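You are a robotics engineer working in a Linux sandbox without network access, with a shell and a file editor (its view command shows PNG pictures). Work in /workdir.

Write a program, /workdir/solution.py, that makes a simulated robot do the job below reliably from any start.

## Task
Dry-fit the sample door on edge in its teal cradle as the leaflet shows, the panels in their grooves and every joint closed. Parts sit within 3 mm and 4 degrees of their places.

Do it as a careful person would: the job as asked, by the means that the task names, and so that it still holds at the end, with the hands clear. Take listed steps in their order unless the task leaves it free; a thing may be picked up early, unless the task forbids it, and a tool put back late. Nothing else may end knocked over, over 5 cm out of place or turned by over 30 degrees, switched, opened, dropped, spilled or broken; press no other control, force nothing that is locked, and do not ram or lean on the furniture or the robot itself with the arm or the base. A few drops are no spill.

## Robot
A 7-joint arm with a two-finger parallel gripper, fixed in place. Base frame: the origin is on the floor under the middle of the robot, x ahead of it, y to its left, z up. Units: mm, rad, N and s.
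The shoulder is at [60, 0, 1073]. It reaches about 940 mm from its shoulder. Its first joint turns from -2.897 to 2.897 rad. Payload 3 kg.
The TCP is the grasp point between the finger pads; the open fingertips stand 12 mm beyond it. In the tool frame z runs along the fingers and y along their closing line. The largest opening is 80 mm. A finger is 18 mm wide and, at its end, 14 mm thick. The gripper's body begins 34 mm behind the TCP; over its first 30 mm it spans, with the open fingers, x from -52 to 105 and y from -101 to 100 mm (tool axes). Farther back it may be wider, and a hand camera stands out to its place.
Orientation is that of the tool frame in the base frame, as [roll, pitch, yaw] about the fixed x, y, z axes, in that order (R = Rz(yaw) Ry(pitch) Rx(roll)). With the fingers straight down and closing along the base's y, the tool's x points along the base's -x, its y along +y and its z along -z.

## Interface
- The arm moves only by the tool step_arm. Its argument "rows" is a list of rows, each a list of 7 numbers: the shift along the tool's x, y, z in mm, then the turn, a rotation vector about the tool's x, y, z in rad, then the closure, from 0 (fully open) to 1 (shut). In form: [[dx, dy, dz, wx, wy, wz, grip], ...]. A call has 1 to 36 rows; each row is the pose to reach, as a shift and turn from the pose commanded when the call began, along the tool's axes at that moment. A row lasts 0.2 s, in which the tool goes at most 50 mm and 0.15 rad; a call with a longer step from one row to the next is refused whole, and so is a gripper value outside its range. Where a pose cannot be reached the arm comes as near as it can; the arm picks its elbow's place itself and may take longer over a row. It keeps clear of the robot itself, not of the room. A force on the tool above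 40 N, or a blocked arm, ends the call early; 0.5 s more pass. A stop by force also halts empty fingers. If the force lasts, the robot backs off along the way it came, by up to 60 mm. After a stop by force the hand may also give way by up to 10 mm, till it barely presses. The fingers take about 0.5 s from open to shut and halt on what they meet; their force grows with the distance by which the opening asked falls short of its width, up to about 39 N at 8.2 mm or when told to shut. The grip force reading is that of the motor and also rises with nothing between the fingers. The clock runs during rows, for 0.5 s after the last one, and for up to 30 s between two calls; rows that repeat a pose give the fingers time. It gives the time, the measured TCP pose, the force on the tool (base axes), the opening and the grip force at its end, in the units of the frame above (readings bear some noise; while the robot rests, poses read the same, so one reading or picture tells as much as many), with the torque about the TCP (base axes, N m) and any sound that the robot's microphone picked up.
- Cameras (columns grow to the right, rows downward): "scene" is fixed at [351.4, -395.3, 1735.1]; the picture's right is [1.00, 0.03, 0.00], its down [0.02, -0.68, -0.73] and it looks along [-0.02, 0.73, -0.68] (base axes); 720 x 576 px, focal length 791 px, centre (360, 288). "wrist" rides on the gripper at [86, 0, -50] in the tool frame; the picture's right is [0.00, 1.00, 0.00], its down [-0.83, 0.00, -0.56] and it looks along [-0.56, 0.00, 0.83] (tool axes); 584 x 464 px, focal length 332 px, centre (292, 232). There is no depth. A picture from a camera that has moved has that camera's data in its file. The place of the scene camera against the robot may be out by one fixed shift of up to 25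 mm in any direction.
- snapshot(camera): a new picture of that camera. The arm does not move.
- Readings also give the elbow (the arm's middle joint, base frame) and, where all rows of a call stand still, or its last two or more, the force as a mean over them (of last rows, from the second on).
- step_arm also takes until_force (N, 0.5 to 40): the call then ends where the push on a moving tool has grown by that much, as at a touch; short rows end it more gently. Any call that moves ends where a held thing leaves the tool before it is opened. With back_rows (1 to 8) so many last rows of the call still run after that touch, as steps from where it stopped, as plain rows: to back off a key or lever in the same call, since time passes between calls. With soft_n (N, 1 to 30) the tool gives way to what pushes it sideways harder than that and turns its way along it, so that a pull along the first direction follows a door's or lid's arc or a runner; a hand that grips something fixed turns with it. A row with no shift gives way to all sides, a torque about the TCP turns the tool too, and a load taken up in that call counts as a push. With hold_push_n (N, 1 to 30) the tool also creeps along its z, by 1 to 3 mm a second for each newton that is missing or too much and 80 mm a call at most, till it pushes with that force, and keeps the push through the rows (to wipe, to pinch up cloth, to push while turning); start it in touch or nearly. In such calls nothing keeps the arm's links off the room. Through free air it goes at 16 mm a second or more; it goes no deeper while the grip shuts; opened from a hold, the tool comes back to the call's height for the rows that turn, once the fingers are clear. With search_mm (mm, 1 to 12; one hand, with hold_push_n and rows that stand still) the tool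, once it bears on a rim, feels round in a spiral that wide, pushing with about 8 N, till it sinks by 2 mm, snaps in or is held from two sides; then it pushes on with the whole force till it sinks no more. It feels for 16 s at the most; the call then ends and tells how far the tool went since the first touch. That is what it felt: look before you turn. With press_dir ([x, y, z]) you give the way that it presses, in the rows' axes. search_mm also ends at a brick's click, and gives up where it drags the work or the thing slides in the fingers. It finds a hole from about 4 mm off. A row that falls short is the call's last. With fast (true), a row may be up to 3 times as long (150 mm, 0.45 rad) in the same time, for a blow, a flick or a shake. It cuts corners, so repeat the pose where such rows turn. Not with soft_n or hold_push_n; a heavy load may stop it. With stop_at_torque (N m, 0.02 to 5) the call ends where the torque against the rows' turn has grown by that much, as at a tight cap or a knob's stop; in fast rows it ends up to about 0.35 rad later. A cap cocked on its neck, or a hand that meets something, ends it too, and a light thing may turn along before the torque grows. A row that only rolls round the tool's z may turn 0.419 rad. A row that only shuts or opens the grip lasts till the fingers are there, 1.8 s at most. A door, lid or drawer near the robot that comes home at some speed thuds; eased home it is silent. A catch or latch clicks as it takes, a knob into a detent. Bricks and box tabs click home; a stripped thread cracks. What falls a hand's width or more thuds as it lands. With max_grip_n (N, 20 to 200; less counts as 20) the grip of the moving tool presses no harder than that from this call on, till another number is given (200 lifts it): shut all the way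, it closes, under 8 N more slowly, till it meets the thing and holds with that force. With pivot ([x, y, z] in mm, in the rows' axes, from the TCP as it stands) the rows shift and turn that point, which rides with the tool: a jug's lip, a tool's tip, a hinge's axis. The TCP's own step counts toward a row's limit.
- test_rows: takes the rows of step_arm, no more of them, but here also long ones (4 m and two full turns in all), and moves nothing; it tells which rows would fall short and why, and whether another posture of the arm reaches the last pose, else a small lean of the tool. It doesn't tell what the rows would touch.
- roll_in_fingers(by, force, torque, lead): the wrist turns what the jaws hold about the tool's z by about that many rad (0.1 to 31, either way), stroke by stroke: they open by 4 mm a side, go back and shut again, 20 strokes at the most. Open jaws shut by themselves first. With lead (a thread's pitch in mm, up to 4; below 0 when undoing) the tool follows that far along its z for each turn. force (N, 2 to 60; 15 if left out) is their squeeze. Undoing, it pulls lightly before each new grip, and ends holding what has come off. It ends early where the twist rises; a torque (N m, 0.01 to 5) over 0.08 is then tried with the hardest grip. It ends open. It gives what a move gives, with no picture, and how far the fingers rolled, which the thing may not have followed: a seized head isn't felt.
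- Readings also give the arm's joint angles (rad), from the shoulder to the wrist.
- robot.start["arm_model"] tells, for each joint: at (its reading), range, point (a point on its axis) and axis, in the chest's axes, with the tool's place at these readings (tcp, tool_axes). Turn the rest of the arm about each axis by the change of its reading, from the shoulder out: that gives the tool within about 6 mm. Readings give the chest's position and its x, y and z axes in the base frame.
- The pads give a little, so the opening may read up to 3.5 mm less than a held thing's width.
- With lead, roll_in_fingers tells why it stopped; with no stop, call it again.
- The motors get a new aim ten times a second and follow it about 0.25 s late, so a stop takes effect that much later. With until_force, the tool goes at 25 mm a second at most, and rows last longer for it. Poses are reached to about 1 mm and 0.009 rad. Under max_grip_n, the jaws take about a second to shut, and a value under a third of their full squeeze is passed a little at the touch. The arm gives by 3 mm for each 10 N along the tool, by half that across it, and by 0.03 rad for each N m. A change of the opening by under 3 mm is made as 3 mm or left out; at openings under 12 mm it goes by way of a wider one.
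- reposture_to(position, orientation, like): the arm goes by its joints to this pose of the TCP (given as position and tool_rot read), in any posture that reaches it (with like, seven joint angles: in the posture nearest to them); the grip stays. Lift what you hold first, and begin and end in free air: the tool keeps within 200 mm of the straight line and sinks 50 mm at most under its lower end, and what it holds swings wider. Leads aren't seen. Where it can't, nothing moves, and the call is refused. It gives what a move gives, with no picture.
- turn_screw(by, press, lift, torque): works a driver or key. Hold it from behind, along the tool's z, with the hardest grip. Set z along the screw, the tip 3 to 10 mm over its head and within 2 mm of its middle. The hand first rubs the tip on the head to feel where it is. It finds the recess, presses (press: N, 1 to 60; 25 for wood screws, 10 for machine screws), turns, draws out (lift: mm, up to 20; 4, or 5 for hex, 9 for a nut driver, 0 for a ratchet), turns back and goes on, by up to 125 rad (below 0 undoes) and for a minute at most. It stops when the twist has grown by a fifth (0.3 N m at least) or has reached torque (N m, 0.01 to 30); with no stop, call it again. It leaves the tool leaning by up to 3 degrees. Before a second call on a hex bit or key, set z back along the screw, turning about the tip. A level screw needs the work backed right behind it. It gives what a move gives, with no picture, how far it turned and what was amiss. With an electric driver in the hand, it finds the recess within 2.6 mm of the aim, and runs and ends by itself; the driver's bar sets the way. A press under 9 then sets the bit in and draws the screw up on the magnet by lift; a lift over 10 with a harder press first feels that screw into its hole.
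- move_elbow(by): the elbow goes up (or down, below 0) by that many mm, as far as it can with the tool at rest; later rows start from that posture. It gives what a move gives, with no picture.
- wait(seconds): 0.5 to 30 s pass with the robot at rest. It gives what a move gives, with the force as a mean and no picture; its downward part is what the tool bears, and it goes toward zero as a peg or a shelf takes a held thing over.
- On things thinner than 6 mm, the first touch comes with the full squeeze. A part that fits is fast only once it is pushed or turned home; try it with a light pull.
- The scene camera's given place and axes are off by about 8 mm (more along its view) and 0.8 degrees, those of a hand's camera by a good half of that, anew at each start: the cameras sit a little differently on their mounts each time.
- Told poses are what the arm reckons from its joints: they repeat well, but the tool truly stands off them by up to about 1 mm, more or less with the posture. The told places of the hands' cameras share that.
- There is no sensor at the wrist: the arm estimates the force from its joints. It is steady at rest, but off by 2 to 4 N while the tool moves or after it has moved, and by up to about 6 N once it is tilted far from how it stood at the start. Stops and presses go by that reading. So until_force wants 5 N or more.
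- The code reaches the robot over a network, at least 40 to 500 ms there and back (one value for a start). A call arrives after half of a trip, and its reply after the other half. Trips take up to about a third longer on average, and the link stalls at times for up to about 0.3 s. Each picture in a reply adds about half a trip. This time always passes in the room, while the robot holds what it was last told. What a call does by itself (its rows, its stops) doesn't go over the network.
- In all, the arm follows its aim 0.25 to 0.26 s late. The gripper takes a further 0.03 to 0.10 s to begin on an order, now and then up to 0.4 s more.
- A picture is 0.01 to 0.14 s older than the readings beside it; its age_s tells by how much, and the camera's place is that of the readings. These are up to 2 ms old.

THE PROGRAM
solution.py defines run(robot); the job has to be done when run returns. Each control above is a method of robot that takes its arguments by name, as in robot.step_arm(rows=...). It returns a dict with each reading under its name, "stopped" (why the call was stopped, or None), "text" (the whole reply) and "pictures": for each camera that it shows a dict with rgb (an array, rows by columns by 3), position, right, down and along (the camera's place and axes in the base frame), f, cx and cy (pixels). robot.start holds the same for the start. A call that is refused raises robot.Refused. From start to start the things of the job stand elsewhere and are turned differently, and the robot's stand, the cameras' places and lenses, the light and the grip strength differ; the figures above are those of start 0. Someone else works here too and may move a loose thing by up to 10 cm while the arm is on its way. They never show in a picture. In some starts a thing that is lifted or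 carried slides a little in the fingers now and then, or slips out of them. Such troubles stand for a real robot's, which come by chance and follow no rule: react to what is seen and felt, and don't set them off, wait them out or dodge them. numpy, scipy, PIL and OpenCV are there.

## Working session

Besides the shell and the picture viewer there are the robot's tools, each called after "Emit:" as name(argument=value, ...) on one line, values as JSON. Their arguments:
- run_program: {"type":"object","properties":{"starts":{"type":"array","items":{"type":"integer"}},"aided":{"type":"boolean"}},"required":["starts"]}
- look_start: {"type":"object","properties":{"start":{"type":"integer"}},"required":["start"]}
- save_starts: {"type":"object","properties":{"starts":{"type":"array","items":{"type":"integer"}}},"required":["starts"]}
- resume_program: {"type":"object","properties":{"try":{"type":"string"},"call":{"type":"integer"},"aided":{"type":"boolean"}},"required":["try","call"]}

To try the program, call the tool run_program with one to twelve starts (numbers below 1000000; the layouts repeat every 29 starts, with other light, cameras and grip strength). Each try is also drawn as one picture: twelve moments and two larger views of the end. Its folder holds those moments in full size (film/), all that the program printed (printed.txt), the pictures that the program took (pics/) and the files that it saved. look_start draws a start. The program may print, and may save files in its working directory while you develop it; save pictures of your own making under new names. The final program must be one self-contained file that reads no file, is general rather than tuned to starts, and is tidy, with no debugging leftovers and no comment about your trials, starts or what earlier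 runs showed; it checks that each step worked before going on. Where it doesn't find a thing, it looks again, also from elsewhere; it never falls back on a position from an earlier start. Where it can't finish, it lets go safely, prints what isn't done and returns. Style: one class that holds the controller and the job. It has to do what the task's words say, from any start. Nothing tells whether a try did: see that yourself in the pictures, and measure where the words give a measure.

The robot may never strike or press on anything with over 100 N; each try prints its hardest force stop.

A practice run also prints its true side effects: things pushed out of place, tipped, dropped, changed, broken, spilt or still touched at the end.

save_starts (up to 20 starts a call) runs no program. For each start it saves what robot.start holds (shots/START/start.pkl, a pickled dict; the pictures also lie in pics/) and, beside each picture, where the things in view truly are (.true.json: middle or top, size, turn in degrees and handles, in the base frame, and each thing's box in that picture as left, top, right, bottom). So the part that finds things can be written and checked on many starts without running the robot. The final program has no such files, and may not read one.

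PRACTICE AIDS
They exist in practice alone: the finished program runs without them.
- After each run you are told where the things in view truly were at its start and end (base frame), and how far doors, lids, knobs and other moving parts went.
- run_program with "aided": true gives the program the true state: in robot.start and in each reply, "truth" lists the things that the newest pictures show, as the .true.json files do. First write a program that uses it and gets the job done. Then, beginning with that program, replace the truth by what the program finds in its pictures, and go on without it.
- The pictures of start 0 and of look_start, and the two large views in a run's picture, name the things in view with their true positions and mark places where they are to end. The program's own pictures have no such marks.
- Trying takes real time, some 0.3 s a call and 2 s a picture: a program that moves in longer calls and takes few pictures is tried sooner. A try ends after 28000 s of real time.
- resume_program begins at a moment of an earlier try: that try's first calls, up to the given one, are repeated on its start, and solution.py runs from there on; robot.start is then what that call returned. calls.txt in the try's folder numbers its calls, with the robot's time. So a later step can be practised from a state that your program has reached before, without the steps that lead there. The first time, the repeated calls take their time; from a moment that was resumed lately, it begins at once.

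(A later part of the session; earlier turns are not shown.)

Emit:
run_program(starts=[148,149,150,151,152,153,154,155,156,157,158,159])

```text
start 148: the program ran to its end; ended at 456 s after 254 calls; force stops 0; side effects: none; picture: runs/025_start148/film.png
truly, at the start (base frame, mm): door stile middle [359.0, -380.0, 754.0], turned 45.0 degrees; door stile middle [537.0, -481.0, 754.0], turned -135.0 degrees; end rail middle [678.0, -322.0, 743.0], turned 80.0 degrees; mid rail middle [501.0, -101.0, 735.0], turned -6.0 degrees; end rail middle [778.0, -279.0, 741.0], turned -173.0 degrees; door panel middle [198.0, -580.0, 796.0], turned -135.0 degrees; door panel middle [276.0, -658.0, 796.0], turned -135.0 degrees; door cradle middle [460.0, -403.0, 777.0], turned -135.0 degrees
truly, at the end (base frame, mm): door stile middle [460.0, -404.0, 764.0], turned 45.0 degrees; door stile middle [460.0, -404.0, 919.0], turned -135.0 degrees; end rail middle [362.0, -501.0, 842.0], turned 45.0 degrees; mid rail middle [460.0, -402.0, 842.0], turned -135.0 degrees; end rail middle [557.0, -306.0, 842.0], turned -135.0 degrees; door panel middle [412.0, -451.0, 841.0], turned -135.0 degrees; door panel middle [509.0, -354.0, 841.0], turned -135.0 degrees; door cradle middle [460.0, -403.0, 777.0], turned -135.0 degrees; sample door kit board middle [460.0, -403.0, 743.0], turned -135.0 degrees
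The door is dry-fitted.
calls 254 real 562 | 254 END  0

start 149: the program ran to its end; ended at 512 s after 234 calls; force stops 0; side effects: none; picture: runs/025_start149/film.png
truly, at the start (base frame, mm): door stile middle [187.0, 527.0, 754.0], turned -45.0 degrees; door stile middle [339.0, 679.0, 754.0], turned -45.0 degrees; end rail middle [-6.0, 699.0, 741.0], turned -114.0 degrees; mid rail middle [-81.0, 734.0, 741.0], turned -33.0 degrees; end rail middle [103.0, 517.0, 738.0], turned -114.0 degrees; door panel middle [438.0, 339.0, 796.0], turned -45.0 degrees; door panel middle [516.0, 417.0, 796.0], turned -45.0 degrees; door cradle middle [262.0, 601.0, 777.0], turned -45.0 degrees; sample door kit board middle [262.0, 601.0, 743.0], turned -45.0 degrees
truly, at the end (base frame, mm): door stile middle [262.0, 601.0, 764.0], turned -45.0 degrees; door stile middle [262.0, 601.0, 919.0], turned -45.0 degrees; end rail middle [358.0, 505.0, 842.0], turned 135.0 degrees; mid rail middle [261.0, 602.0, 842.0], turned -45.0 degrees; end rail middle [164.0, 699.0, 842.0], turned -45.0 degrees; door panel middle [309.0, 553.0, 841.0], turned -45.0 degrees; door panel middle [213.0, 650.0, 841.0], turned -45.0 degrees; door cradle middle [262.0, 601.0, 777.0], turned -45.0 degrees; sample door kit board middle [262.0, 601.0, 743.0], turned -45.0 degrees
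The door is dry-fitted.
calls 234 real 581 | 234 END  0

start 150: the program ran to its end; ended at 548 s after 264 calls; force stops 0; side effects: none; picture: runs/025_start150/film.png
truly, at the start (base frame, mm): door stile middle [478.0, 198.0, 754.0], turned 111.0 degrees; door stile middle [720.0, 190.0, 754.0], turned -90.0 degrees; end rail middle [451.0, 487.0, 741.0], turned -127.0 degrees; mid rail middle [604.0, 567.0, 741.0], turned 179.0 degrees; end rail middle [673.0, 432.0, 753.0], turned -78.0 degrees; door panel middle [550.0, -120.0, 796.0], turned -90.0 degrees; door panel middle [660.0, -120.0, 796.0], turned -90.0 degrees
truly, at the end (base frame, mm): door stile middle [610.0, 190.0, 764.0], turned 90.0 degrees; door stile middle [610.0, 189.0, 919.0], turned -90.0 degrees; end rail middle [610.0, 328.0, 842.0], turned -90.0 degrees; mid rail middle [610.0, 191.0, 842.0], turned -90.0 degrees; end rail middle [610.0, 54.0, 842.0], turned 90.0 degrees; door panel middle [610.0, 123.0, 841.0], turned -90.0 degrees; door panel middle [610.0, 260.0, 841.0], turned -90.0 degrees; door cradle middle [610.0, 190.0, 777.0], turned -90.0 degrees; sample door kit board middle [610.0, 190.0, 743.0], turned -90.0 degrees
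The door is dry-fitted.
calls 264 real 597 | 264 END  0

start 151: the program ran to its end; ended at 540 s after 282 calls; force stops 0; side effects: none; picture: runs/025_start151/film.png
truly, at the start (base frame, mm): door stile middle [359.0, 355.0, 754.0], turned -46.0 degrees; door stile middle [481.0, 608.0, 754.0], turned -45.0 degrees; end rail middle [180.0, 541.0, 741.0], turned -65.0 degrees; mid rail middle [121.0, 637.0, 741.0], turned -163.0 degrees; end rail middle [284.0, 828.0, 741.0], turned -95.0 degrees; door panel middle [580.0, 269.0, 796.0], turned -45.0 degrees; door panel middle [658.0, 346.0, 796.0], turned -45.0 degrees; door cradle middle [403.0, 530.0, 777.0], turned -45.0 degrees; sample door kit board middle [403.0, 530.0, 743.0], turned -45.0 degrees
truly, at the end (base frame, mm): door stile middle [403.0, 531.0, 764.0], turned -45.0 degrees; door stile middle [403.0, 531.0, 919.0], turned -45.0 degrees; end rail middle [500.0, 434.0, 842.0], turned 136.0 degrees; mid rail middle [403.0, 531.0, 842.0], turned -45.0 degrees; end rail middle [306.0, 628.0, 842.0], turned -45.0 degrees; door panel middle [451.0, 482.0, 841.0], turned -45.0 degrees; door panel middle [355.0, 579.0, 841.0], turned -45.0 degrees; door cradle middle [403.0, 530.0, 777.0], turned -45.0 degrees; sample door kit board middle [403.0, 530.0, 743.0], turned -45.0 degrees
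The door is dry-fitted.
calls 282 real 637 | 282 END  0

start 152: the program ran to its end; ended at 527 s after 278 calls; force stops 0; side effects: none; picture: runs/025_start152/film.png
truly, at the start (base frame, mm): door stile middle [505.0, 240.0, 754.0], turned -90.0 degrees; door stile middle [720.0, 240.0, 754.0], turned -90.0 degrees; end rail middle [728.0, 530.0, 741.0], turned 177.0 degrees; mid rail middle [486.0, 503.0, 741.0], turned -176.0 degrees; end rail middle [429.0, 264.0, 736.0], turned -141.0 degrees; door panel middle [550.0, -70.0, 796.0], turned -90.0 degrees; door panel middle [660.0, -70.0, 796.0], turned -90.0 degrees; door cradle middle [610.0, 240.0, 777.0], turned -90.0 degrees; sample door kit board middle [610.0, 240.0, 743.0], turned -90.0 degrees
truly, at the end (base frame, mm): door stile middle [610.0, 240.0, 764.0], turned -90.0 degrees; door stile middle [610.0, 239.0, 919.0], turned -90.0 degrees; end rail middle [610.0, 103.0, 842.0], turned 89.0 degrees; mid rail middle [610.0, 241.0, 842.0], turned 90.0 degrees; end rail middle [610.0, 378.0, 842.0], turned -90.0 degrees; door panel middle [610.0, 173.0, 841.0], turned -90.0 degrees; door panel middle [610.0, 310.0, 841.0], turned -90.0 degrees; door cradle middle [610.0, 240.0, 777.0], turned -90.0 degrees; sample door kit board middle [610.0, 240.0, 743.0], turned -90.0 degrees
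The door is dry-fitted.
calls 278 real 636 | 278 END  0

start 153: the program ran to its end; ended at 624 s after 326 calls; force stops 0; side effects: none; picture: runs/025_start153/film.png
truly, at the start (base frame, mm): door stile middle [364.0, 350.0, 754.0], turned -45.0 degrees; door stile middle [516.0, 502.0, 754.0], turned -45.0 degrees; end rail middle [297.0, 653.0, 757.0], turned -7.0 degrees; mid rail middle [110.0, 607.0, 741.0], turned 47.0 degrees; end rail middle [350.0, 712.0, 741.0], turned 168.0 degrees; door panel middle [615.0, 163.0, 796.0], turned -45.0 degrees; door panel middle [693.0, 240.0, 796.0], turned -45.0 degrees
truly, at the end (base frame, mm): door stile middle [439.0, 424.0, 764.0], turned -45.0 degrees; door stile middle [439.0, 424.0, 919.0], turned -45.0 degrees; end rail middle [341.0, 522.0, 842.0], turned -45.0 degrees; mid rail middle [438.0, 425.0, 842.0], turned 135.0 degrees; end rail middle [535.0, 328.0, 842.0], turned 135.0 degrees; door panel middle [486.0, 377.0, 841.0], turned -45.0 degrees; door panel middle [389.0, 474.0, 841.0], turned -45.0 degrees; door cradle middle [438.0, 424.0, 777.0], turned -45.0 degrees; sample door kit board middle [438.0, 424.0, 743.0], turned -45.0 degrees
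Mishap: the panel slipped out of the fingers.
Mishap: the panel slipped out of the fingers.
The door is dry-fitted.
calls 326 real 722 | 326 END  2

start 154: the program ran to its end; ended at 439 s after 252 calls; force stops 0; side effects: none; picture: runs/025_start154/film.png
truly, at the start (base frame, mm): door stile middle [555.0, 190.0, 754.0], turned -90.0 degrees; door stile middle [770.0, 190.0, 754.0], turned -90.0 degrees; end rail middle [765.0, 384.0, 743.0], turned -84.0 degrees; mid rail middle [490.0, 529.0, 739.0], turned 24.0 degrees; end rail middle [502.0, 254.0, 741.0], turned 159.0 degrees; door panel middle [600.0, -120.0, 796.0], turned -90.0 degrees; door panel middle [710.0, -120.0, 796.0], turned -90.0 degrees
truly, at the end (base frame, mm): door stile middle [660.0, 190.0, 764.0], turned -90.0 degrees; door stile middle [660.0, 189.0, 919.0], turned -90.0 degrees; end rail middle [660.0, 328.0, 842.0], turned -90.0 degrees; mid rail middle [660.0, 191.0, 842.0], turned 90.0 degrees; end rail middle [660.0, 53.0, 842.0], turned 90.0 degrees; door panel middle [660.0, 122.0, 841.0], turned -90.0 degrees; door panel middle [660.0, 259.0, 841.0], turned -90.0 degrees; door cradle middle [660.0, 190.0, 777.0], turned -90.0 degrees; sample door kit board middle [660.0, 190.0, 743.0], turned -90.0 degrees
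The door is dry-fitted.
calls 252 real 505 | 252 END  0

start 155: the program ran to its end; ended at 587 s after 311 calls; force stops 0; side effects: none; picture: runs/025_start155/film.png
truly, at the start (base frame, mm): door stile middle [293.0, 491.0, 754.0], turned -45.0 degrees; door stile middle [445.0, 643.0, 754.0], turned -45.0 degrees; end rail middle [17.0, 768.0, 741.0], turned 26.0 degrees; mid rail middle [182.0, 504.0, 737.0], turned 45.0 degrees; end rail middle [107.0, 591.0, 740.0], turned 150.0 degrees; door panel middle [544.0, 304.0, 796.0], turned -45.0 degrees; door panel middle [622.0, 382.0, 796.0], turned -45.0 degrees; door cradle middle [368.0, 566.0, 777.0], turned -45.0 degrees; sample door kit board middle [368.0, 566.0, 743.0], turned -45.0 degrees
truly, at the end (base frame, mm): door stile middle [368.0, 566.0, 764.0], turned -45.0 degrees; door stile middle [368.0, 566.0, 919.0], turned -45.0 degrees; end rail middle [465.0, 469.0, 842.0], turned 135.0 degrees; mid rail middle [368.0, 566.0, 842.0], turned 135.0 degrees; end rail middle [270.0, 664.0, 842.0], turned -45.0 degrees; door panel middle [416.0, 518.0, 841.0], turned -45.0 degrees; door panel middle [319.0, 615.0, 841.0], turned -45.0 degrees; door cradle middle [368.0, 566.0, 777.0], turned -45.0 degrees; sample door kit board middle [368.0, 566.0, 743.0], turned -45.0 degrees
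Mishap: the top stile slipped out of the fingers.
Mishap: the end rail slipped out of the fingers.
The door is dry-fitted.
calls 311 real 607 | 311 END  2

start 156: the program ran to its end; ended at 860 s after 433 calls; force stops 0; side effects: none; picture: runs/025_start156/film.png
truly, at the start (base frame, mm): door stile middle [455.0, 140.0, 754.0], turned -90.0 degrees; door stile middle [670.0, 140.0, 754.0], turned -90.0 degrees; end rail middle [426.0, 562.0, 741.0], turned 103.0 degrees; mid rail middle [413.0, 479.0, 741.0], turned 84.0 degrees; end rail middle [416.0, 120.0, 741.0], turned -4.0 degrees; door panel middle [500.0, -170.0, 796.0], turned -90.0 degrees; door panel middle [610.0, -170.0, 796.0], turned -90.0 degrees; door cradle middle [560.0, 140.0, 777.0], turned -90.0 degrees; sample door kit board middle [560.0, 140.0, 743.0], turned -90.0 degrees
truly, at the end (base frame, mm): door stile middle [560.0, 140.0, 764.0], turned -90.0 degrees; door stile middle [599.0, 93.0, 764.0], turned -91.0 degrees; end rail middle [560.0, 3.0, 842.0], turned 89.0 degrees; mid rail middle [560.0, 141.0, 842.0], turned 90.0 degrees; end rail middle [560.0, 278.0, 842.0], turned -89.0 degrees; door panel middle [560.0, 72.0, 841.0], turned -90.0 degrees; door panel middle [560.0, 209.0, 841.0], turned -90.0 degrees; door cradle middle [560.0, 140.0, 777.0], turned -90.0 degrees; sample door kit board middle [560.0, 140.0, 743.0], turned -90.0 degrees; sample door leaflet middle [831.0, 108.0, 853.0], turned -91.0 degrees
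Mishap: the top stile slipped out of the fingers.
Mishap: the end rail slipped out of the fingers.
Mishap: the end rail slipped out of the fingers.
Mishap: the end rail slipped out of the fingers.
Mishap: the top stile slipped out of the fingers.
Mishap: no top stile can be gripped.
Mishap: no top stile can be gripped.
Mishap: no top stile can be gripped.
Mishap: no top stile can be gripped.
Mishap: no top stile can be gripped.
Mishap: no top stile can be gripped.
Not done: top stile.
calls 433 real 804 | 433 END top stile 11

start 157: the program ran to its end; ended at 554 s after 280 calls; force stops 0; side effects: none; picture: runs/025_start157/film.png
truly, at the start (base frame, mm): door stile middle [349.0, 419.0, 754.0], turned -40.0 degrees; door stile middle [481.0, 608.0, 754.0], turned -45.0 degrees; end rail middle [116.0, 662.0, 741.0], turned -140.0 degrees; mid rail middle [36.0, 672.0, 741.0], turned -152.0 degrees; end rail middle [153.0, 556.0, 741.0], turned -59.0 degrees; door panel middle [580.0, 269.0, 796.0], turned -45.0 degrees; door panel middle [658.0, 346.0, 796.0], turned -45.0 degrees; door cradle middle [403.0, 530.0, 777.0], turned -45.0 degrees; sample door kit board middle [403.0, 530.0, 743.0], turned -45.0 degrees
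truly, at the end (base frame, mm): door stile middle [403.0, 531.0, 764.0], turned -45.0 degrees; door stile middle [404.0, 531.0, 919.0], turned -45.0 degrees; end rail middle [500.0, 434.0, 842.0], turned 135.0 degrees; mid rail middle [404.0, 530.0, 842.0], turned -45.0 degrees; end rail middle [306.0, 628.0, 842.0], turned -45.0 degrees; door panel middle [452.0, 482.0, 841.0], turned -45.0 degrees; door panel middle [354.0, 580.0, 841.0], turned -45.0 degrees; door cradle middle [403.0, 530.0, 777.0], turned -45.0 degrees; sample door kit board middle [403.0, 530.0, 743.0], turned -45.0 degrees
Mishap: the end rail is no longer where it was.
The door is dry-fitted.
calls 280 real 597 | 280 END  1

start 158: the program ran to its end; ended at 1093 s after 473 calls; force stops 0; side effects: none; picture: runs/025_start158/film.png
truly, at the start (base frame, mm): door stile middle [546.0, 114.0, 754.0], turned 103.0 degrees; door stile middle [770.0, 90.0, 754.0], turned -90.0 degrees; end rail middle [775.0, 295.0, 741.0], turned 121.0 degrees; mid rail middle [671.0, 436.0, 741.0], turned -45.0 degrees; end rail middle [531.0, 356.0, 741.0], turned -180.0 degrees; door panel middle [600.0, -220.0, 796.0], turned -90.0 degrees; door panel middle [710.0, -220.0, 796.0], turned -90.0 degrees; door cradle middle [660.0, 90.0, 777.0], turned -90.0 degrees; sample door kit board middle [660.0, 90.0, 743.0], turned -90.0 degrees
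truly, at the end (base frame, mm): door stile middle [660.0, 90.0, 764.0], turned -90.0 degrees; door stile middle [661.0, 90.0, 919.0], turned -90.0 degrees; end rail middle [661.0, -46.0, 842.0], turned 91.0 degrees; mid rail middle [660.0, 90.0, 842.0], turned 90.0 degrees; end rail middle [660.0, 228.0, 842.0], turned -90.0 degrees; door panel middle [660.0, 22.0, 841.0], turned -90.0 degrees; door panel middle [661.0, 160.0, 841.0], turned -90.0 degrees; door cradle middle [660.0, 90.0, 777.0], turned -90.0 degrees; sample door kit board middle [660.0, 90.0, 743.0], turned -90.0 degrees
Mishap: the bottom stile slipped out of the fingers.
Mishap: the end rail slipped out of the fingers.
Mishap: the fingers missed the mid rail.
Mishap: the mid rail slipped out of the fingers.
Mishap: the panel slipped out of the fingers.
The door is dry-fitted.
calls 473 real 1089 | 473 END  5

start 159: the program ran to its end; ended at 617 s after 312 calls; force stops 0; side effects: none; picture: runs/025_start159/film.png
truly, at the start (base frame, mm): door stile middle [435.0, 350.0, 754.0], turned -45.0 degrees; door stile middle [587.0, 502.0, 754.0], turned -45.0 degrees; end rail middle [114.0, 669.0, 739.0], turned 161.0 degrees; mid rail middle [295.0, 419.0, 741.0], turned 60.0 degrees; end rail middle [339.0, 770.0, 741.0], turned -166.0 degrees; door panel middle [686.0, 163.0, 796.0], turned -45.0 degrees; door panel middle [764.0, 240.0, 796.0], turned -45.0 degrees; door cradle middle [509.0, 424.0, 777.0], turned -45.0 degrees; sample door kit board middle [509.0, 424.0, 743.0], turned -45.0 degrees
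truly, at the end (base frame, mm): door stile middle [510.0, 424.0, 764.0], turned -45.0 degrees; door stile middle [509.0, 424.0, 919.0], turned -45.0 degrees; end rail middle [607.0, 327.0, 842.0], turned 135.0 degrees; mid rail middle [510.0, 424.0, 842.0], turned -45.0 degrees; end rail middle [412.0, 522.0, 842.0], turned -45.0 degrees; door panel middle [557.0, 375.0, 841.0], turned -45.0 degrees; door panel middle [460.0, 474.0, 841.0], turned -45.0 degrees; door cradle middle [509.0, 424.0, 777.0], turned -45.0 degrees; sample door kit board middle [509.0, 424.0, 743.0], turned -45.0 degrees
Mishap: the end rail slipped out of the fingers.
The door is dry-fitted.
calls 312 real 707 | 312 END  1
```

```bash
cd /workdir; grep -n "MISHAP\|STEP\|stock\|pick\|drag" runs/025_start156/log.txt | cut -c1-260 | tail -40; cat dev/p5_grasp.py
```

```text
54:136 STEP mid rail
55:136 pick mid rail 0 41 [54.7 0.04 110] [0 0 37 180 0 0] [0 0 110] 0
66:158 STEP right end rail
67:158 pick end rail 1 72 [-422.2 -134.1 9.8] [-0 4 -48 35.2 -35.2 84.9] [137.5 0 110] 0
71:168 MISHAP the end rail slipped out of the fingers
77:188 stock [bot[-0 0 33]0.82 pan[-69 0 110]0.80 end[-138 -0 110]0.76 mid[0 -0 110]0.85 pan[310 -60 65]0.77 top[218 96 21]0.84 end[-339 -3 17]0.80]
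78:188 STEP right end rail
79:188 pick end rail 0 72 [-338.7 -3.3 17] [0 -4 40 -100.8 100.8 41.8] [137.5 0 110] 0
83:198 MISHAP the end rail slipped out of the fingers
88:217 stock [bot[-0 0 33]0.82 pan[-69 -0 109]0.80 end[-138 -0 110]0.76 mid[0 -0 110]0.85 pan[310 -60 65]0.78 top[218 96 21]0.84 end[-338 -7 17]0.82]
89:217 STEP right end rail
90:217 pick end rail 0 72 [-337.6 -7.4 17.3] [0 -4 40 -100.8 100.8 41.8] [137.5 0 110] 0
93:226 MISHAP the end rail slipped out of the fingers
98:245 stock [bot[-0 0 33]0.82 pan[-69 -0 109]0.80 end[-137 -0 110]0.76 mid[0 -0 110]0.85 pan[310 -60 65]0.77 top[218 96 21]0.85 end[-338 -9 17]0.81]
99:245 STEP right end rail
100:245 pick end rail 1.3 72 [-338.1 -9 17.5] [0 -6.5 30 -100.8 100.8 41.8] [137.5 0 110] 0
112:271 STEP right panel
113:271 pick panel 0 28 [310.4 -60.3 64.7] [0 0 40.5 180 0 0] [68.8 0 109.5] 0
126:293 STEP top stile
127:293 pick top stile 0 41 [217.9 96 20.8] [0 0 4.5 180 0 0] [0 0 187.5] 0
131:305 MISHAP the top stile slipped out of the fingers
139:325 stock [bot[-0 0 33]0.82 pan[-69 -0 109]0.80 end[-138 0 110]0.76 mid[-0 -0 110]0.85 pan[68 -0 109]0.77 end[137 -0 110]0.81 top[48 39 31]0.86]
140:325 STEP top stile
141:325 MISHAP no top stile can be gripped
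148:343 stock [bot[-0 -0 33]0.82 pan[-69 -0 109]0.80 end[-137 -0 110]0.76 mid[-0 -0 110]0.85 pan[68 -0 109]0.77 end[137 -0 110]0.81 top[48 39 31]0.86]
149:343 STEP top stile
150:343 MISHAP no top stile can be gripped
157:361 stock [bot[-0 -0 33]0.82 pan[-69 0 109]0.80 end[-137 -0 110]0.76 mid[-0 -0 110]0.85 pan[68 -0 109]0.77 end[137 -0 110]0.81 top[48 39 32]0.85]
158:361 STEP top stile
159:361 MISHAP no top stile can be gripped
166:379 stock [bot[0 0 33]0.82 pan[-69 0 110]0.80 end[-137 -0 110]0.76 mid[-0 -0 110]0.85 pan[68 -0 109]0.77 end[137 -0 110]0.81 top[48 39 31]0.87]
167:379 STEP top stile
168:379 MISHAP no top stile can be gripped
175:397 stock [bot[-0 0 33]0.82 pan[-69 -0 109]0.80 end[-137 0 110]0.76 mid[-0 -0 110]0.85 pan[68 -0 109]0.77 end[137 -0 110]0.81 top[48 39 32]0.83]
176:397 STEP top stile
177:397 MISHAP no top stile can be gripped
184:415 stock [bot[-0 -0 33]0.82 pan[-69 -0 109]0.80 end[-137 -0 110]0.76 mid[-0 -0 110]0.85 pan[68 -0 109]0.77 end[137 -0 110]0.81 top[48 39 32]0.83]
185:415 STEP top stile
186:415 MISHAP no top stile can be gripped
193:433 stock [bot[-0 -0 33]0.82 pan[-69 -0 109]0.80 end[-137 -0 110]0.76 mid[-0 -0 110]0.85 pan[68 -0 109]0.77 end[137 -0 110]0.81 top[48 39 32]0.85]

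# ---------------------------------------------------------------- grasps

HAND = hand_boxes()
HOVER = 70.0            # from how far off a part is measured before it is gripped
FINGERTIP = 11.5        # how far the fingers reach beyond the TCP


def option(cost, pose, settled, width, opening, firm=False):
    """A way to hold a part: the tool's pose in the part's frame as it comes, and once the pads have squared the part.

    In a firm grasp the part hangs below the fingers and keeps its place in them.
    """
    return SimpleNamespace(cost=cost, pose=pose, settled=settled, width=width, opening=opening, firm=firm)


def points_down(tool):
    return tool[..., 2, 2] < -0.3


def top_grasps(part):
    """Grasps over the top edge of a part, across its thickness."""
    _, half, top = HALF_SIZES[family(part.kind)]
    if "stile" in part.kind:
        places, depths, rolls = (0, -30, 30, -60, 60), (18, 13, 9, 6), (0, -3, 3, -5.5, 5.5, -8, 8, -13, 13)
    else:
        places, depths, rolls = (0,), (24 if part.kind == "panel" else 18, 14), (0,)
    options = []
    for x, depth, roll, heading, tilt in product(places, depths, rolls, (0, 180), (0, -12, 12, -24, 24)):
        poses = (shift(x, 0, top - depth) @ turn(z=heading) @ turn(x=r) @ turn(y=tilt) @ turn(x=180) for r in (roll, 0))
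        cost = (x / 21) ** 2 + abs(roll) / 4 + abs(tilt) / 8 + (depths[0] - depth) / 12 + (depth < 8) / 2 + 4 * (abs(roll) > 10)
        options.append(option(cost, *poses, 2 * half, 2 * half + 22, firm=True))
    return options


def upper_sides(part):
    """For each long side that faces up, two frames with y into it and z along it, and the part's half sizes in them."""
    lengthwise = turn(y=90 * ("stile" in part.kind))
    frames = [lengthwise @ turn(z=side) @ turn(y=end) for side, end in product((0, 90, 180, 270), (0, 180))]
    return [(frame, np.abs(frame[:3, :3]).T @ HALF_SIZES[family(part.kind)])
            for frame in frames if (part.pose @ frame)[2, 1] < -0.3]


def side_grasps(part, places, leans, rolls=(0,)):
    """Grasps over a long side of a lying rail or stile; `lean` is the fingers' angle to its length, 90 being square."""
    options = []
    for frame, (across, high, _) in upper_sides(part):
        depths = (5.5, 3, 0.5) if high < 10 else (16, 10, 5)
        for (i, place), (j, lean), (k, depth), roll in product(*map(enumerate, (places, leans, depths)), rolls):
            poses = [frame @ shift(0, depth - high, place) @ turn(z=r) @ turn(x=lean) @ turn(z=-90) @ turn(x=180) for r in (roll, 0)]
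            options += [option(0.5 * i + 0.5 * j + 0.83 * k + abs(roll) / 4 + n, *poses, 2 * across, 2 * across + room)
                        for n, room in enumerate((27, 15, 8)) if room > 5 + abs(roll) / 3]
    return options


def moving_grasps(part):
    """All grasps by which a stile or rail can be moved elsewhere as it is."""
    if upright(part):
        return top_grasps(part)
    return side_grasps(part, (0, 15, -15, 30, -30, 40, -40, 48, -48), (90, 75, 105, 60, 120, 50), (0, -6, 6, -12, 12))


def easy_grasps(part):
    """A few grasps of a lying part that leave the fingers plenty of room."""
    return [grasp for grasp in side_grasps(part, (0, 35, -35), (90, 60, 120)) if grasp.opening > grasp.width + 20]


def scoops():
    """Grasps of a leaning panel's edge or corner. The hand may come in steeper than the panel, which then swings into line."""
    anchors = [(x, 64.5, 0) for x in (0, -35, 35)] + [(side * 55, z, side * tilt) for side in (-1, 1)
                                                      for z, tilt in ((64.5, 45), (64.5, 32), (64.5, 55), (42, 55), (20, 55))]
    options = []
    for flip, (x, z, tilt), skew, side, reach in product(HALF_TURNS, anchors, (0, 15, 28, 38, 47, 55, 62), (-1, 1), (20, 14, 7)):
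        edge = flip @ shift(x, 0, z) @ turn(y=tilt) @ turn(x=180)
        depth = reach + 6 * bool(tilt)
        span = (depth * np.sin(np.radians(skew)) + 6) / np.cos(np.radians(skew))
        pose = edge @ shift(y=-3 * side) @ turn(x=skew * side) @ shift(0, side * span / 2, depth - FINGERTIP)
        cost = skew / 15 + (20 - reach) ** 2 / 36 + abs(x) / 70 + abs(tilt) / 60 + (64.5 - z) / 30
        options.append(option(cost, pose, edge @ shift(z=depth - FINGERTIP), 6.0, span + 16))
    return options


def fingertip_presses(part):
    """Ways to put both fingertips on the upper side of a lying part; wide apart they steer it best."""
    spreads = [(56, 0, 0)] + [(22, place, 0) for place in (-25, 25)] + list(product([12], (0, -30, 30), (-45, 45, 90)))
    options = []
    for (frame, half), (opening, place, yaw), lean in product(upper_sides(part), spreads, (0, 20, -20, 35, -35, 48, -48)):
        pose = (frame @ shift(0, -half[1], place) @ turn(y=yaw) @ turn(z=lean) @ turn(x=-90)
                @ shift(-9 * np.sign(lean), 0, -FINGERTIP))
        options.append(option(abs(lean) / 30 - opening / 15 + abs(place) / 30, pose, pose, 0.0, opening))
    return sorted(options, key=lambda press: press.cost)


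def hand_is_clear(poses, opening, obstacles, margin=1.0):
    """For each tool pose, whether fingers and hand keep clear of the obstacles."""
    poses = np.reshape(poses, (-1, 4, 4))
    near = np.linalg.norm(obstacles[0][:, :3, 3] - poses[:, :3, 3].mean(0), axis=1) - np.linalg.norm(obstacles[1], axis=1)
    near = near < 250 + np.linalg.norm(np.ptp(poses[:, :3, 3], axis=0))
    obstacles = obstacles[0][near], obstacles[1][near]
    if not near.any():
        return np.ones(len(poses), bool)
    return (clearance(poses, finger_boxes(opening), obstacles) > margin) & (clearance(poses, HAND, obstacles) > margin + 3)


def way_out(tool, opening, obstacles, part):
    """The direction in which the open hand can leave a part: straight up or else backwards; None if it has no room.

    With the part in its fingers it always goes straight up.
    """
    def is_clear(way, things):
        return hand_is_clear([shift(*way * d) @ tool for d in (0, 12, 24, 35, HOVER)], opening, things).all()

    up, back = np.array([0, 0, 1.0]), -tool[:3, 2]
    if not (hand_is_clear(tool, opening, obstacles)[0] and is_clear(up, obstacles)):
        return None
    if back[2] > 0.6 and (part is None or is_clear(up, part)):
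        return up
    return back if is_clear(back, obstacles) and (part is None or is_clear(back, part)) else None
```

View /workdir/runs/025_start156/film.png

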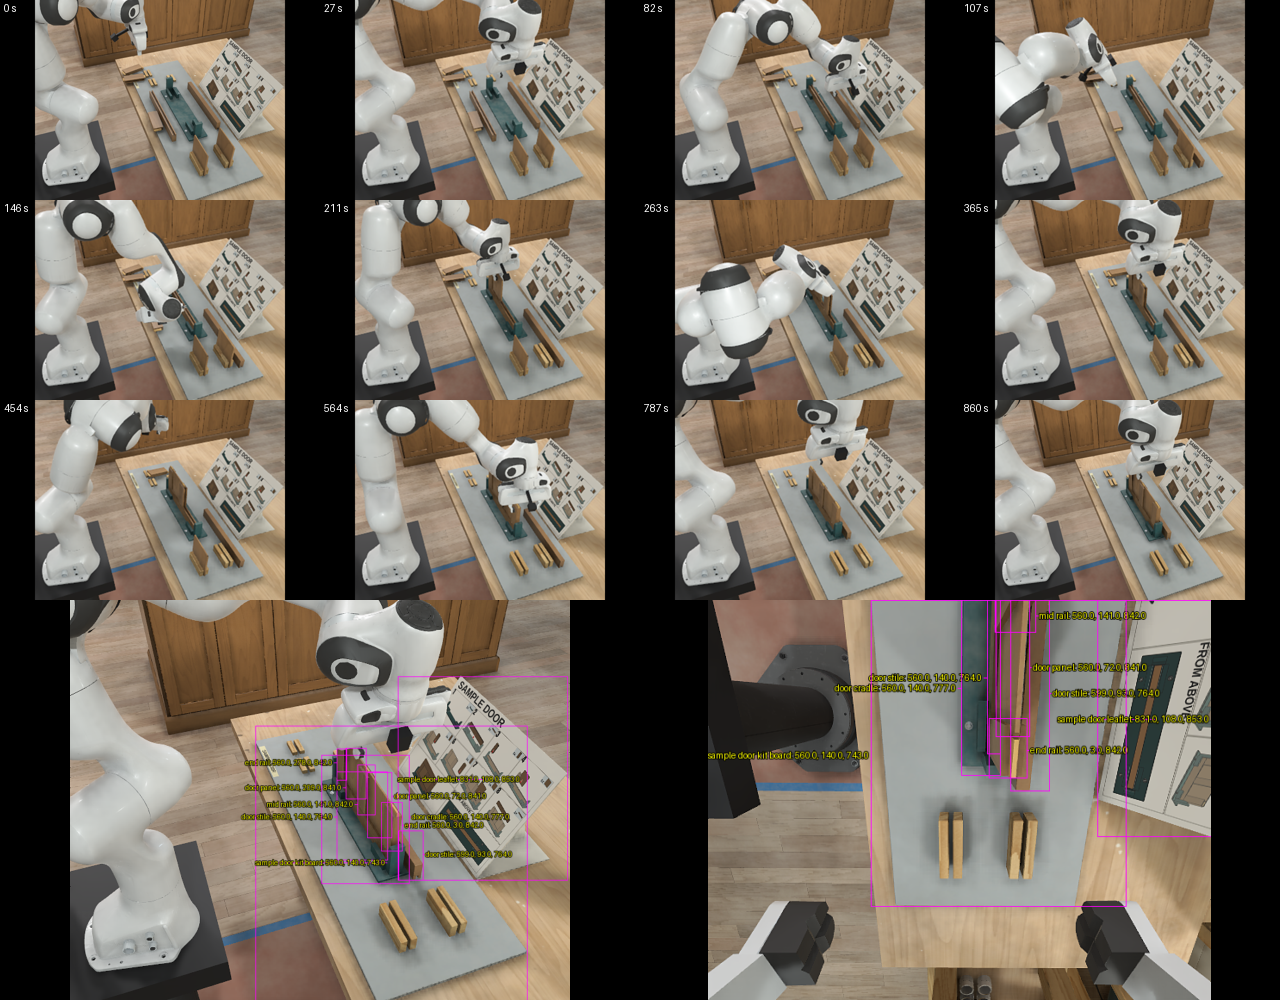

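```bash
cd /workdir; sed -n 1,135p runs/025_start156/log.txt | grep -v inspect | cut -c1-200
```

```text
14 kit [0.79 5806] [0.65 0.55 7.9 0.15 0.34 -0.07] lea[28 176 -11]0.67
14 stock [pan[310 -60 64]0.78 pan[311 51 64]0.81 top[0 111 21]0.88 bot[0 -105 23]0.82 end[20 -144 10]0.73 mid[-339 -147 10]0.85 end[-422 -134 10]0.71]
14 STEP bottom stile
14 pick bottom stile 0.42 41 [0.04 -105.1 22.6] [0 0 9.5 180 0 0] [0 0 32.5] 0
16 hover bottom stile 0.9 [-0.04 0.19 0.33 -0.01 -0.04 0.11] [-0 -104.9 22.9]
20 gap 19.1 21.7 [0.3 0.5 0.6]
21 lifted 19.1 [0.5 1.2 -1.9]
26 hold bottom stile 0.88 [-0.06 -0.26 -0.43 -0.04 0.36 -0] [0.21 0.13 153.4]
28 hold bottom stile 0.93 [-0.02 -0.54 -0.29 -0.1 0.14 -0.02] [-0.28 -0.03 120.3]
30 lower [-0.38 -0.13 0.55] [-0.4 0.9 1.1] True
35 STEP left end rail
35 pick top stile 0.42 41 [0.15 110.5 21.3] [0 0 9.5 180 0 0] [216 95 22.5] 0
37 hover top stile 0.77 [-0.9 -0.49 -0.02 0.06 0.51 -0.13] [-0.75 110 21.2]
41 gap 19.1 21.6 [0.2 1.5 0.4]
42 lifted 19.1 [0.4 0.7 -2]
46 hold top stile 0.56 [-0.11 -0.46 -0.05 -0.08 0.65 0.03] [216.4 95.9 62.4]
47 MISHAP the top stile slipped out of the fingers
67 stock [bot[0 0 33]0.82 pan[310 -60 65]0.80 pan[311 51 64]0.80 end[20 -144 10]0.76 mid[-339 -147 10]0.85 top[218 96 21]0.86 end[-422 -134 10]0.71]
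67 STEP left end rail
67 pick end rail 0.83 72 [20 -144.3 9.8] [0 6.5 40 100.8 100.8 -41.8] [-137.5 0 110] 0
70 hover end rail 0.74 [0.44 0.34 0.57 0.61 0.17 0.35] [20.6 -143.9 10.1]
74 gap 44.9 22.2 [0.3 -0.7 0.4]
75 lifted 44.9 [0.6 -0.3 -0.9]
79 hold end rail 0.8 [0.99 -0.23 -0.2 -0.07 -0.11 0.17] [-137.5 0.31 194.3]
81 hold end rail 0.82 [1.2 -0.36 -0.17 -0.08 -0.25 0.18] [-137.2 0.15 161.7]
83 lower [-0.04 0.24 0.21] [0.3 0.9 -0.4] True
88 STEP left panel
88 pick panel 0 28 [310.9 50.7 63.6] [0 0 40.5 180 0 0] [-68.8 0 109.5] 0
90 hover panel 0.77 [-1 -0.51 0.16 0.01 -0.18 0.2] [309.9 50.2 63.7]
94 gap 6.1 22 [-0.5 0.8 2]
95 lifted 6.1 [0 0.9 -0.6]
99 hold panel 0.68 [0.12 -0.47 -0.25 -0.14 0.16 -0] [-68.5 0.25 280.9]
101 hold panel 0.69 [0.22 -0.33 -0.32 0.01 0.21 0.03] [-68.6 0.24 247.8]
104 lower [-0.08 0.66 0.16] [-0.2 0.3 1.1] True
109 STEP mid rail
109 pick mid rail 2.2 72 [-339.3 -147.1 9.8] [0 -9 40 -97.5 97.5 45.5] [55 0 110] 0
113 hover mid rail 0.82 [0.14 -0.15 0.06 -0.15 -0.08 -0.74] [-339.2 -147 9.9]
117 gap 44.7 22.2 [0.4 -0.5 -0.3]
118 lifted 44.7 [0.4 0.8 -2.4]
124 hold mid rail 0.86 [0.68 -0.08 0.8 0.18 -4 -0.1] [55 3 160.7]
126 hold mid rail 0.61 [4.6 0.26 5.1 0.18 -3.6 -0.19] [55.3 0.16 122.5]
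128 lower [-0.65 0.02 -5.2] [1.5 1.8 3.5] False
136 STEP mid rail
136 pick mid rail 0 41 [54.7 0.04 110] [0 0 37 180 0 0] [0 0 110] 0
138 hover mid rail 0.79 [0.07 0.28 0.22 0.03 -0.09 -0.34] [54.8 0.32 110.3]
142 gap 19.1 22.3 [-0.3 0.6 0.7]
143 lifted 19.1 [0.7 0 -0.5]
148 hold mid rail 0.73 [-0.06 -0 -0.13 -0.06 0.56 0.01] [0.53 -0.07 279.2]
150 hold mid rail 0.78 [-0.13 -0.31 -0.29 -0.07 0.46 -0.05] [0.12 0.11 246.3]
153 lower [-0.15 1.1 0.53] [0.8 0.2 2.2] True
158 STEP right end rail
158 pick end rail 1 72 [-422.2 -134.1 9.8] [-0 4 -48 35.2 -35.2 84.9] [137.5 0 110] 0
161 hover end rail 0.68 [-0.2 -0.03 -0.07 0.17 0.01 -0.58] [-422 -134.1 9.8]
165 gap 44.9 22.4 [1.6 0.3 1.2]
166 lifted 44.9 [0.2 -0.1 -0.2]
168 MISHAP the end rail slipped out of the fingers
170 short [-7.3 -6.9 -4.4 0.7 -0.04 -0.76] [0.2 0 -0.4]
188 stock [bot[-0 0 33]0.82 pan[-69 0 110]0.80 end[-138 -0 110]0.76 mid[0 -0 110]0.85 pan[310 -60 65]0.77 top[218 96 21]0.84 end[-339 -3 17]0.80]
188 STEP right end rail
188 pick end rail 0 72 [-338.7 -3.3 17] [0 -4 40 -100.8 100.8 41.8] [137.5 0 110] 0
192 hover end rail 0.76 [0.16 -0.06 -0.39 0.32 0.06 0.29] [-338.9 -2.9 17.1]
196 gap 44.9 21.8 [-0.3 -0.3 3.9]
197 lifted 45.2 [1.9 -0.1 -0.2]
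198 MISHAP the end rail slipped out of the fingers
217 stock [bot[-0 0 33]0.82 pan[-69 -0 109]0.80 end[-138 -0 110]0.76 mid[0 -0 110]0.85 pan[310 -60 65]0.78 top[218 96 21]0.84 end[-338 -7 17]0.82]
217 STEP right end rail
217 pick end rail 0 72 [-337.6 -7.4 17.3] [0 -4 40 -100.8 100.8 41.8] [137.5 0 110] 0
221 hover end rail 0.79 [0.18 -0.13 -0.38 0.28 0.03 0.02] [-337.8 -7 17.4]
225 gap 44.9 22.4 [1 0.3 -0.5]
226 MISHAP the end rail slipped out of the fingers
245 stock [bot[-0 0 33]0.82 pan[-69 -0 109]0.80 end[-137 -0 110]0.76 mid[0 -0 110]0.85 pan[310 -60 65]0.77 top[218 96 21]0.85 end[-338 -9 17]0.81]
245 STEP right end rail
245 pick end rail 1.3 72 [-338.1 -9 17.5] [0 -6.5 30 -100.8 100.8 41.8] [137.5 0 110] 0
249 hover end rail 0.77 [0.28 -0.03 -0.32 0.31 0.02 0.12] [-338.4 -8.7 17.5]
253 gap 44.9 21.8 [0.6 0.3 1.5]
254 lifted 44.9 [0.5 1 0.3]
260 hold end rail 0.8 [0.83 -0.44 -0.66 -0.24 0.14 0.28] [136.9 0.51 194.4]
262 hold end rail 0.84 [0.88 -0.31 -0.37 -0.21 -0.06 0.23] [137.9 0.15 161.4]
264 lower [0.29 0.39 0.07] [0.9 0.4 0.1] True
271 STEP right panel
271 pick panel 0 28 [310.4 -60.3 64.7] [0 0 40.5 180 0 0] [68.8 0 109.5] 0
273 hover panel 0.8 [-0.45 0.06 0.1 -0.28 -0.05 0.15] [310 -60.3 64.8]
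277 gap 6.1 22.2 [0.6 0.9 0]
278 lifted 6.1 [-0.2 0.3 0]
283 hold panel 0.6 [0.31 -0.14 0.06 -0.05 -0.1 0.03] [69.8 0.43 279.8]
285 hold panel 0.66 [0.23 -0.29 0.12 -0.05 -0.16 -0.02] [68.9 0.09 247.6]
288 lower [0.01 0.51 1.4] [-0.7 0.9 0.6] True
293 STEP top stile
293 pick top stile 0 41 [217.9 96 20.8] [0 0 4.5 180 0 0] [0 0 187.5] 0
297 hover top stile 0.77 [-0.04 0.07 -0.28 -0.06 -0.15 0.01] [217.9 96 20.5]
301 gap 19.1 22.3 [1.2 0.4 0.4]
302 lifted 19.1 [1.1 -0.1 -3]
305 MISHAP the top stile slipped out of the fingers
307 short [3.9 -1.2 2.3 -0.19 0.06 0.34] [0 0.3 -0.7]
```

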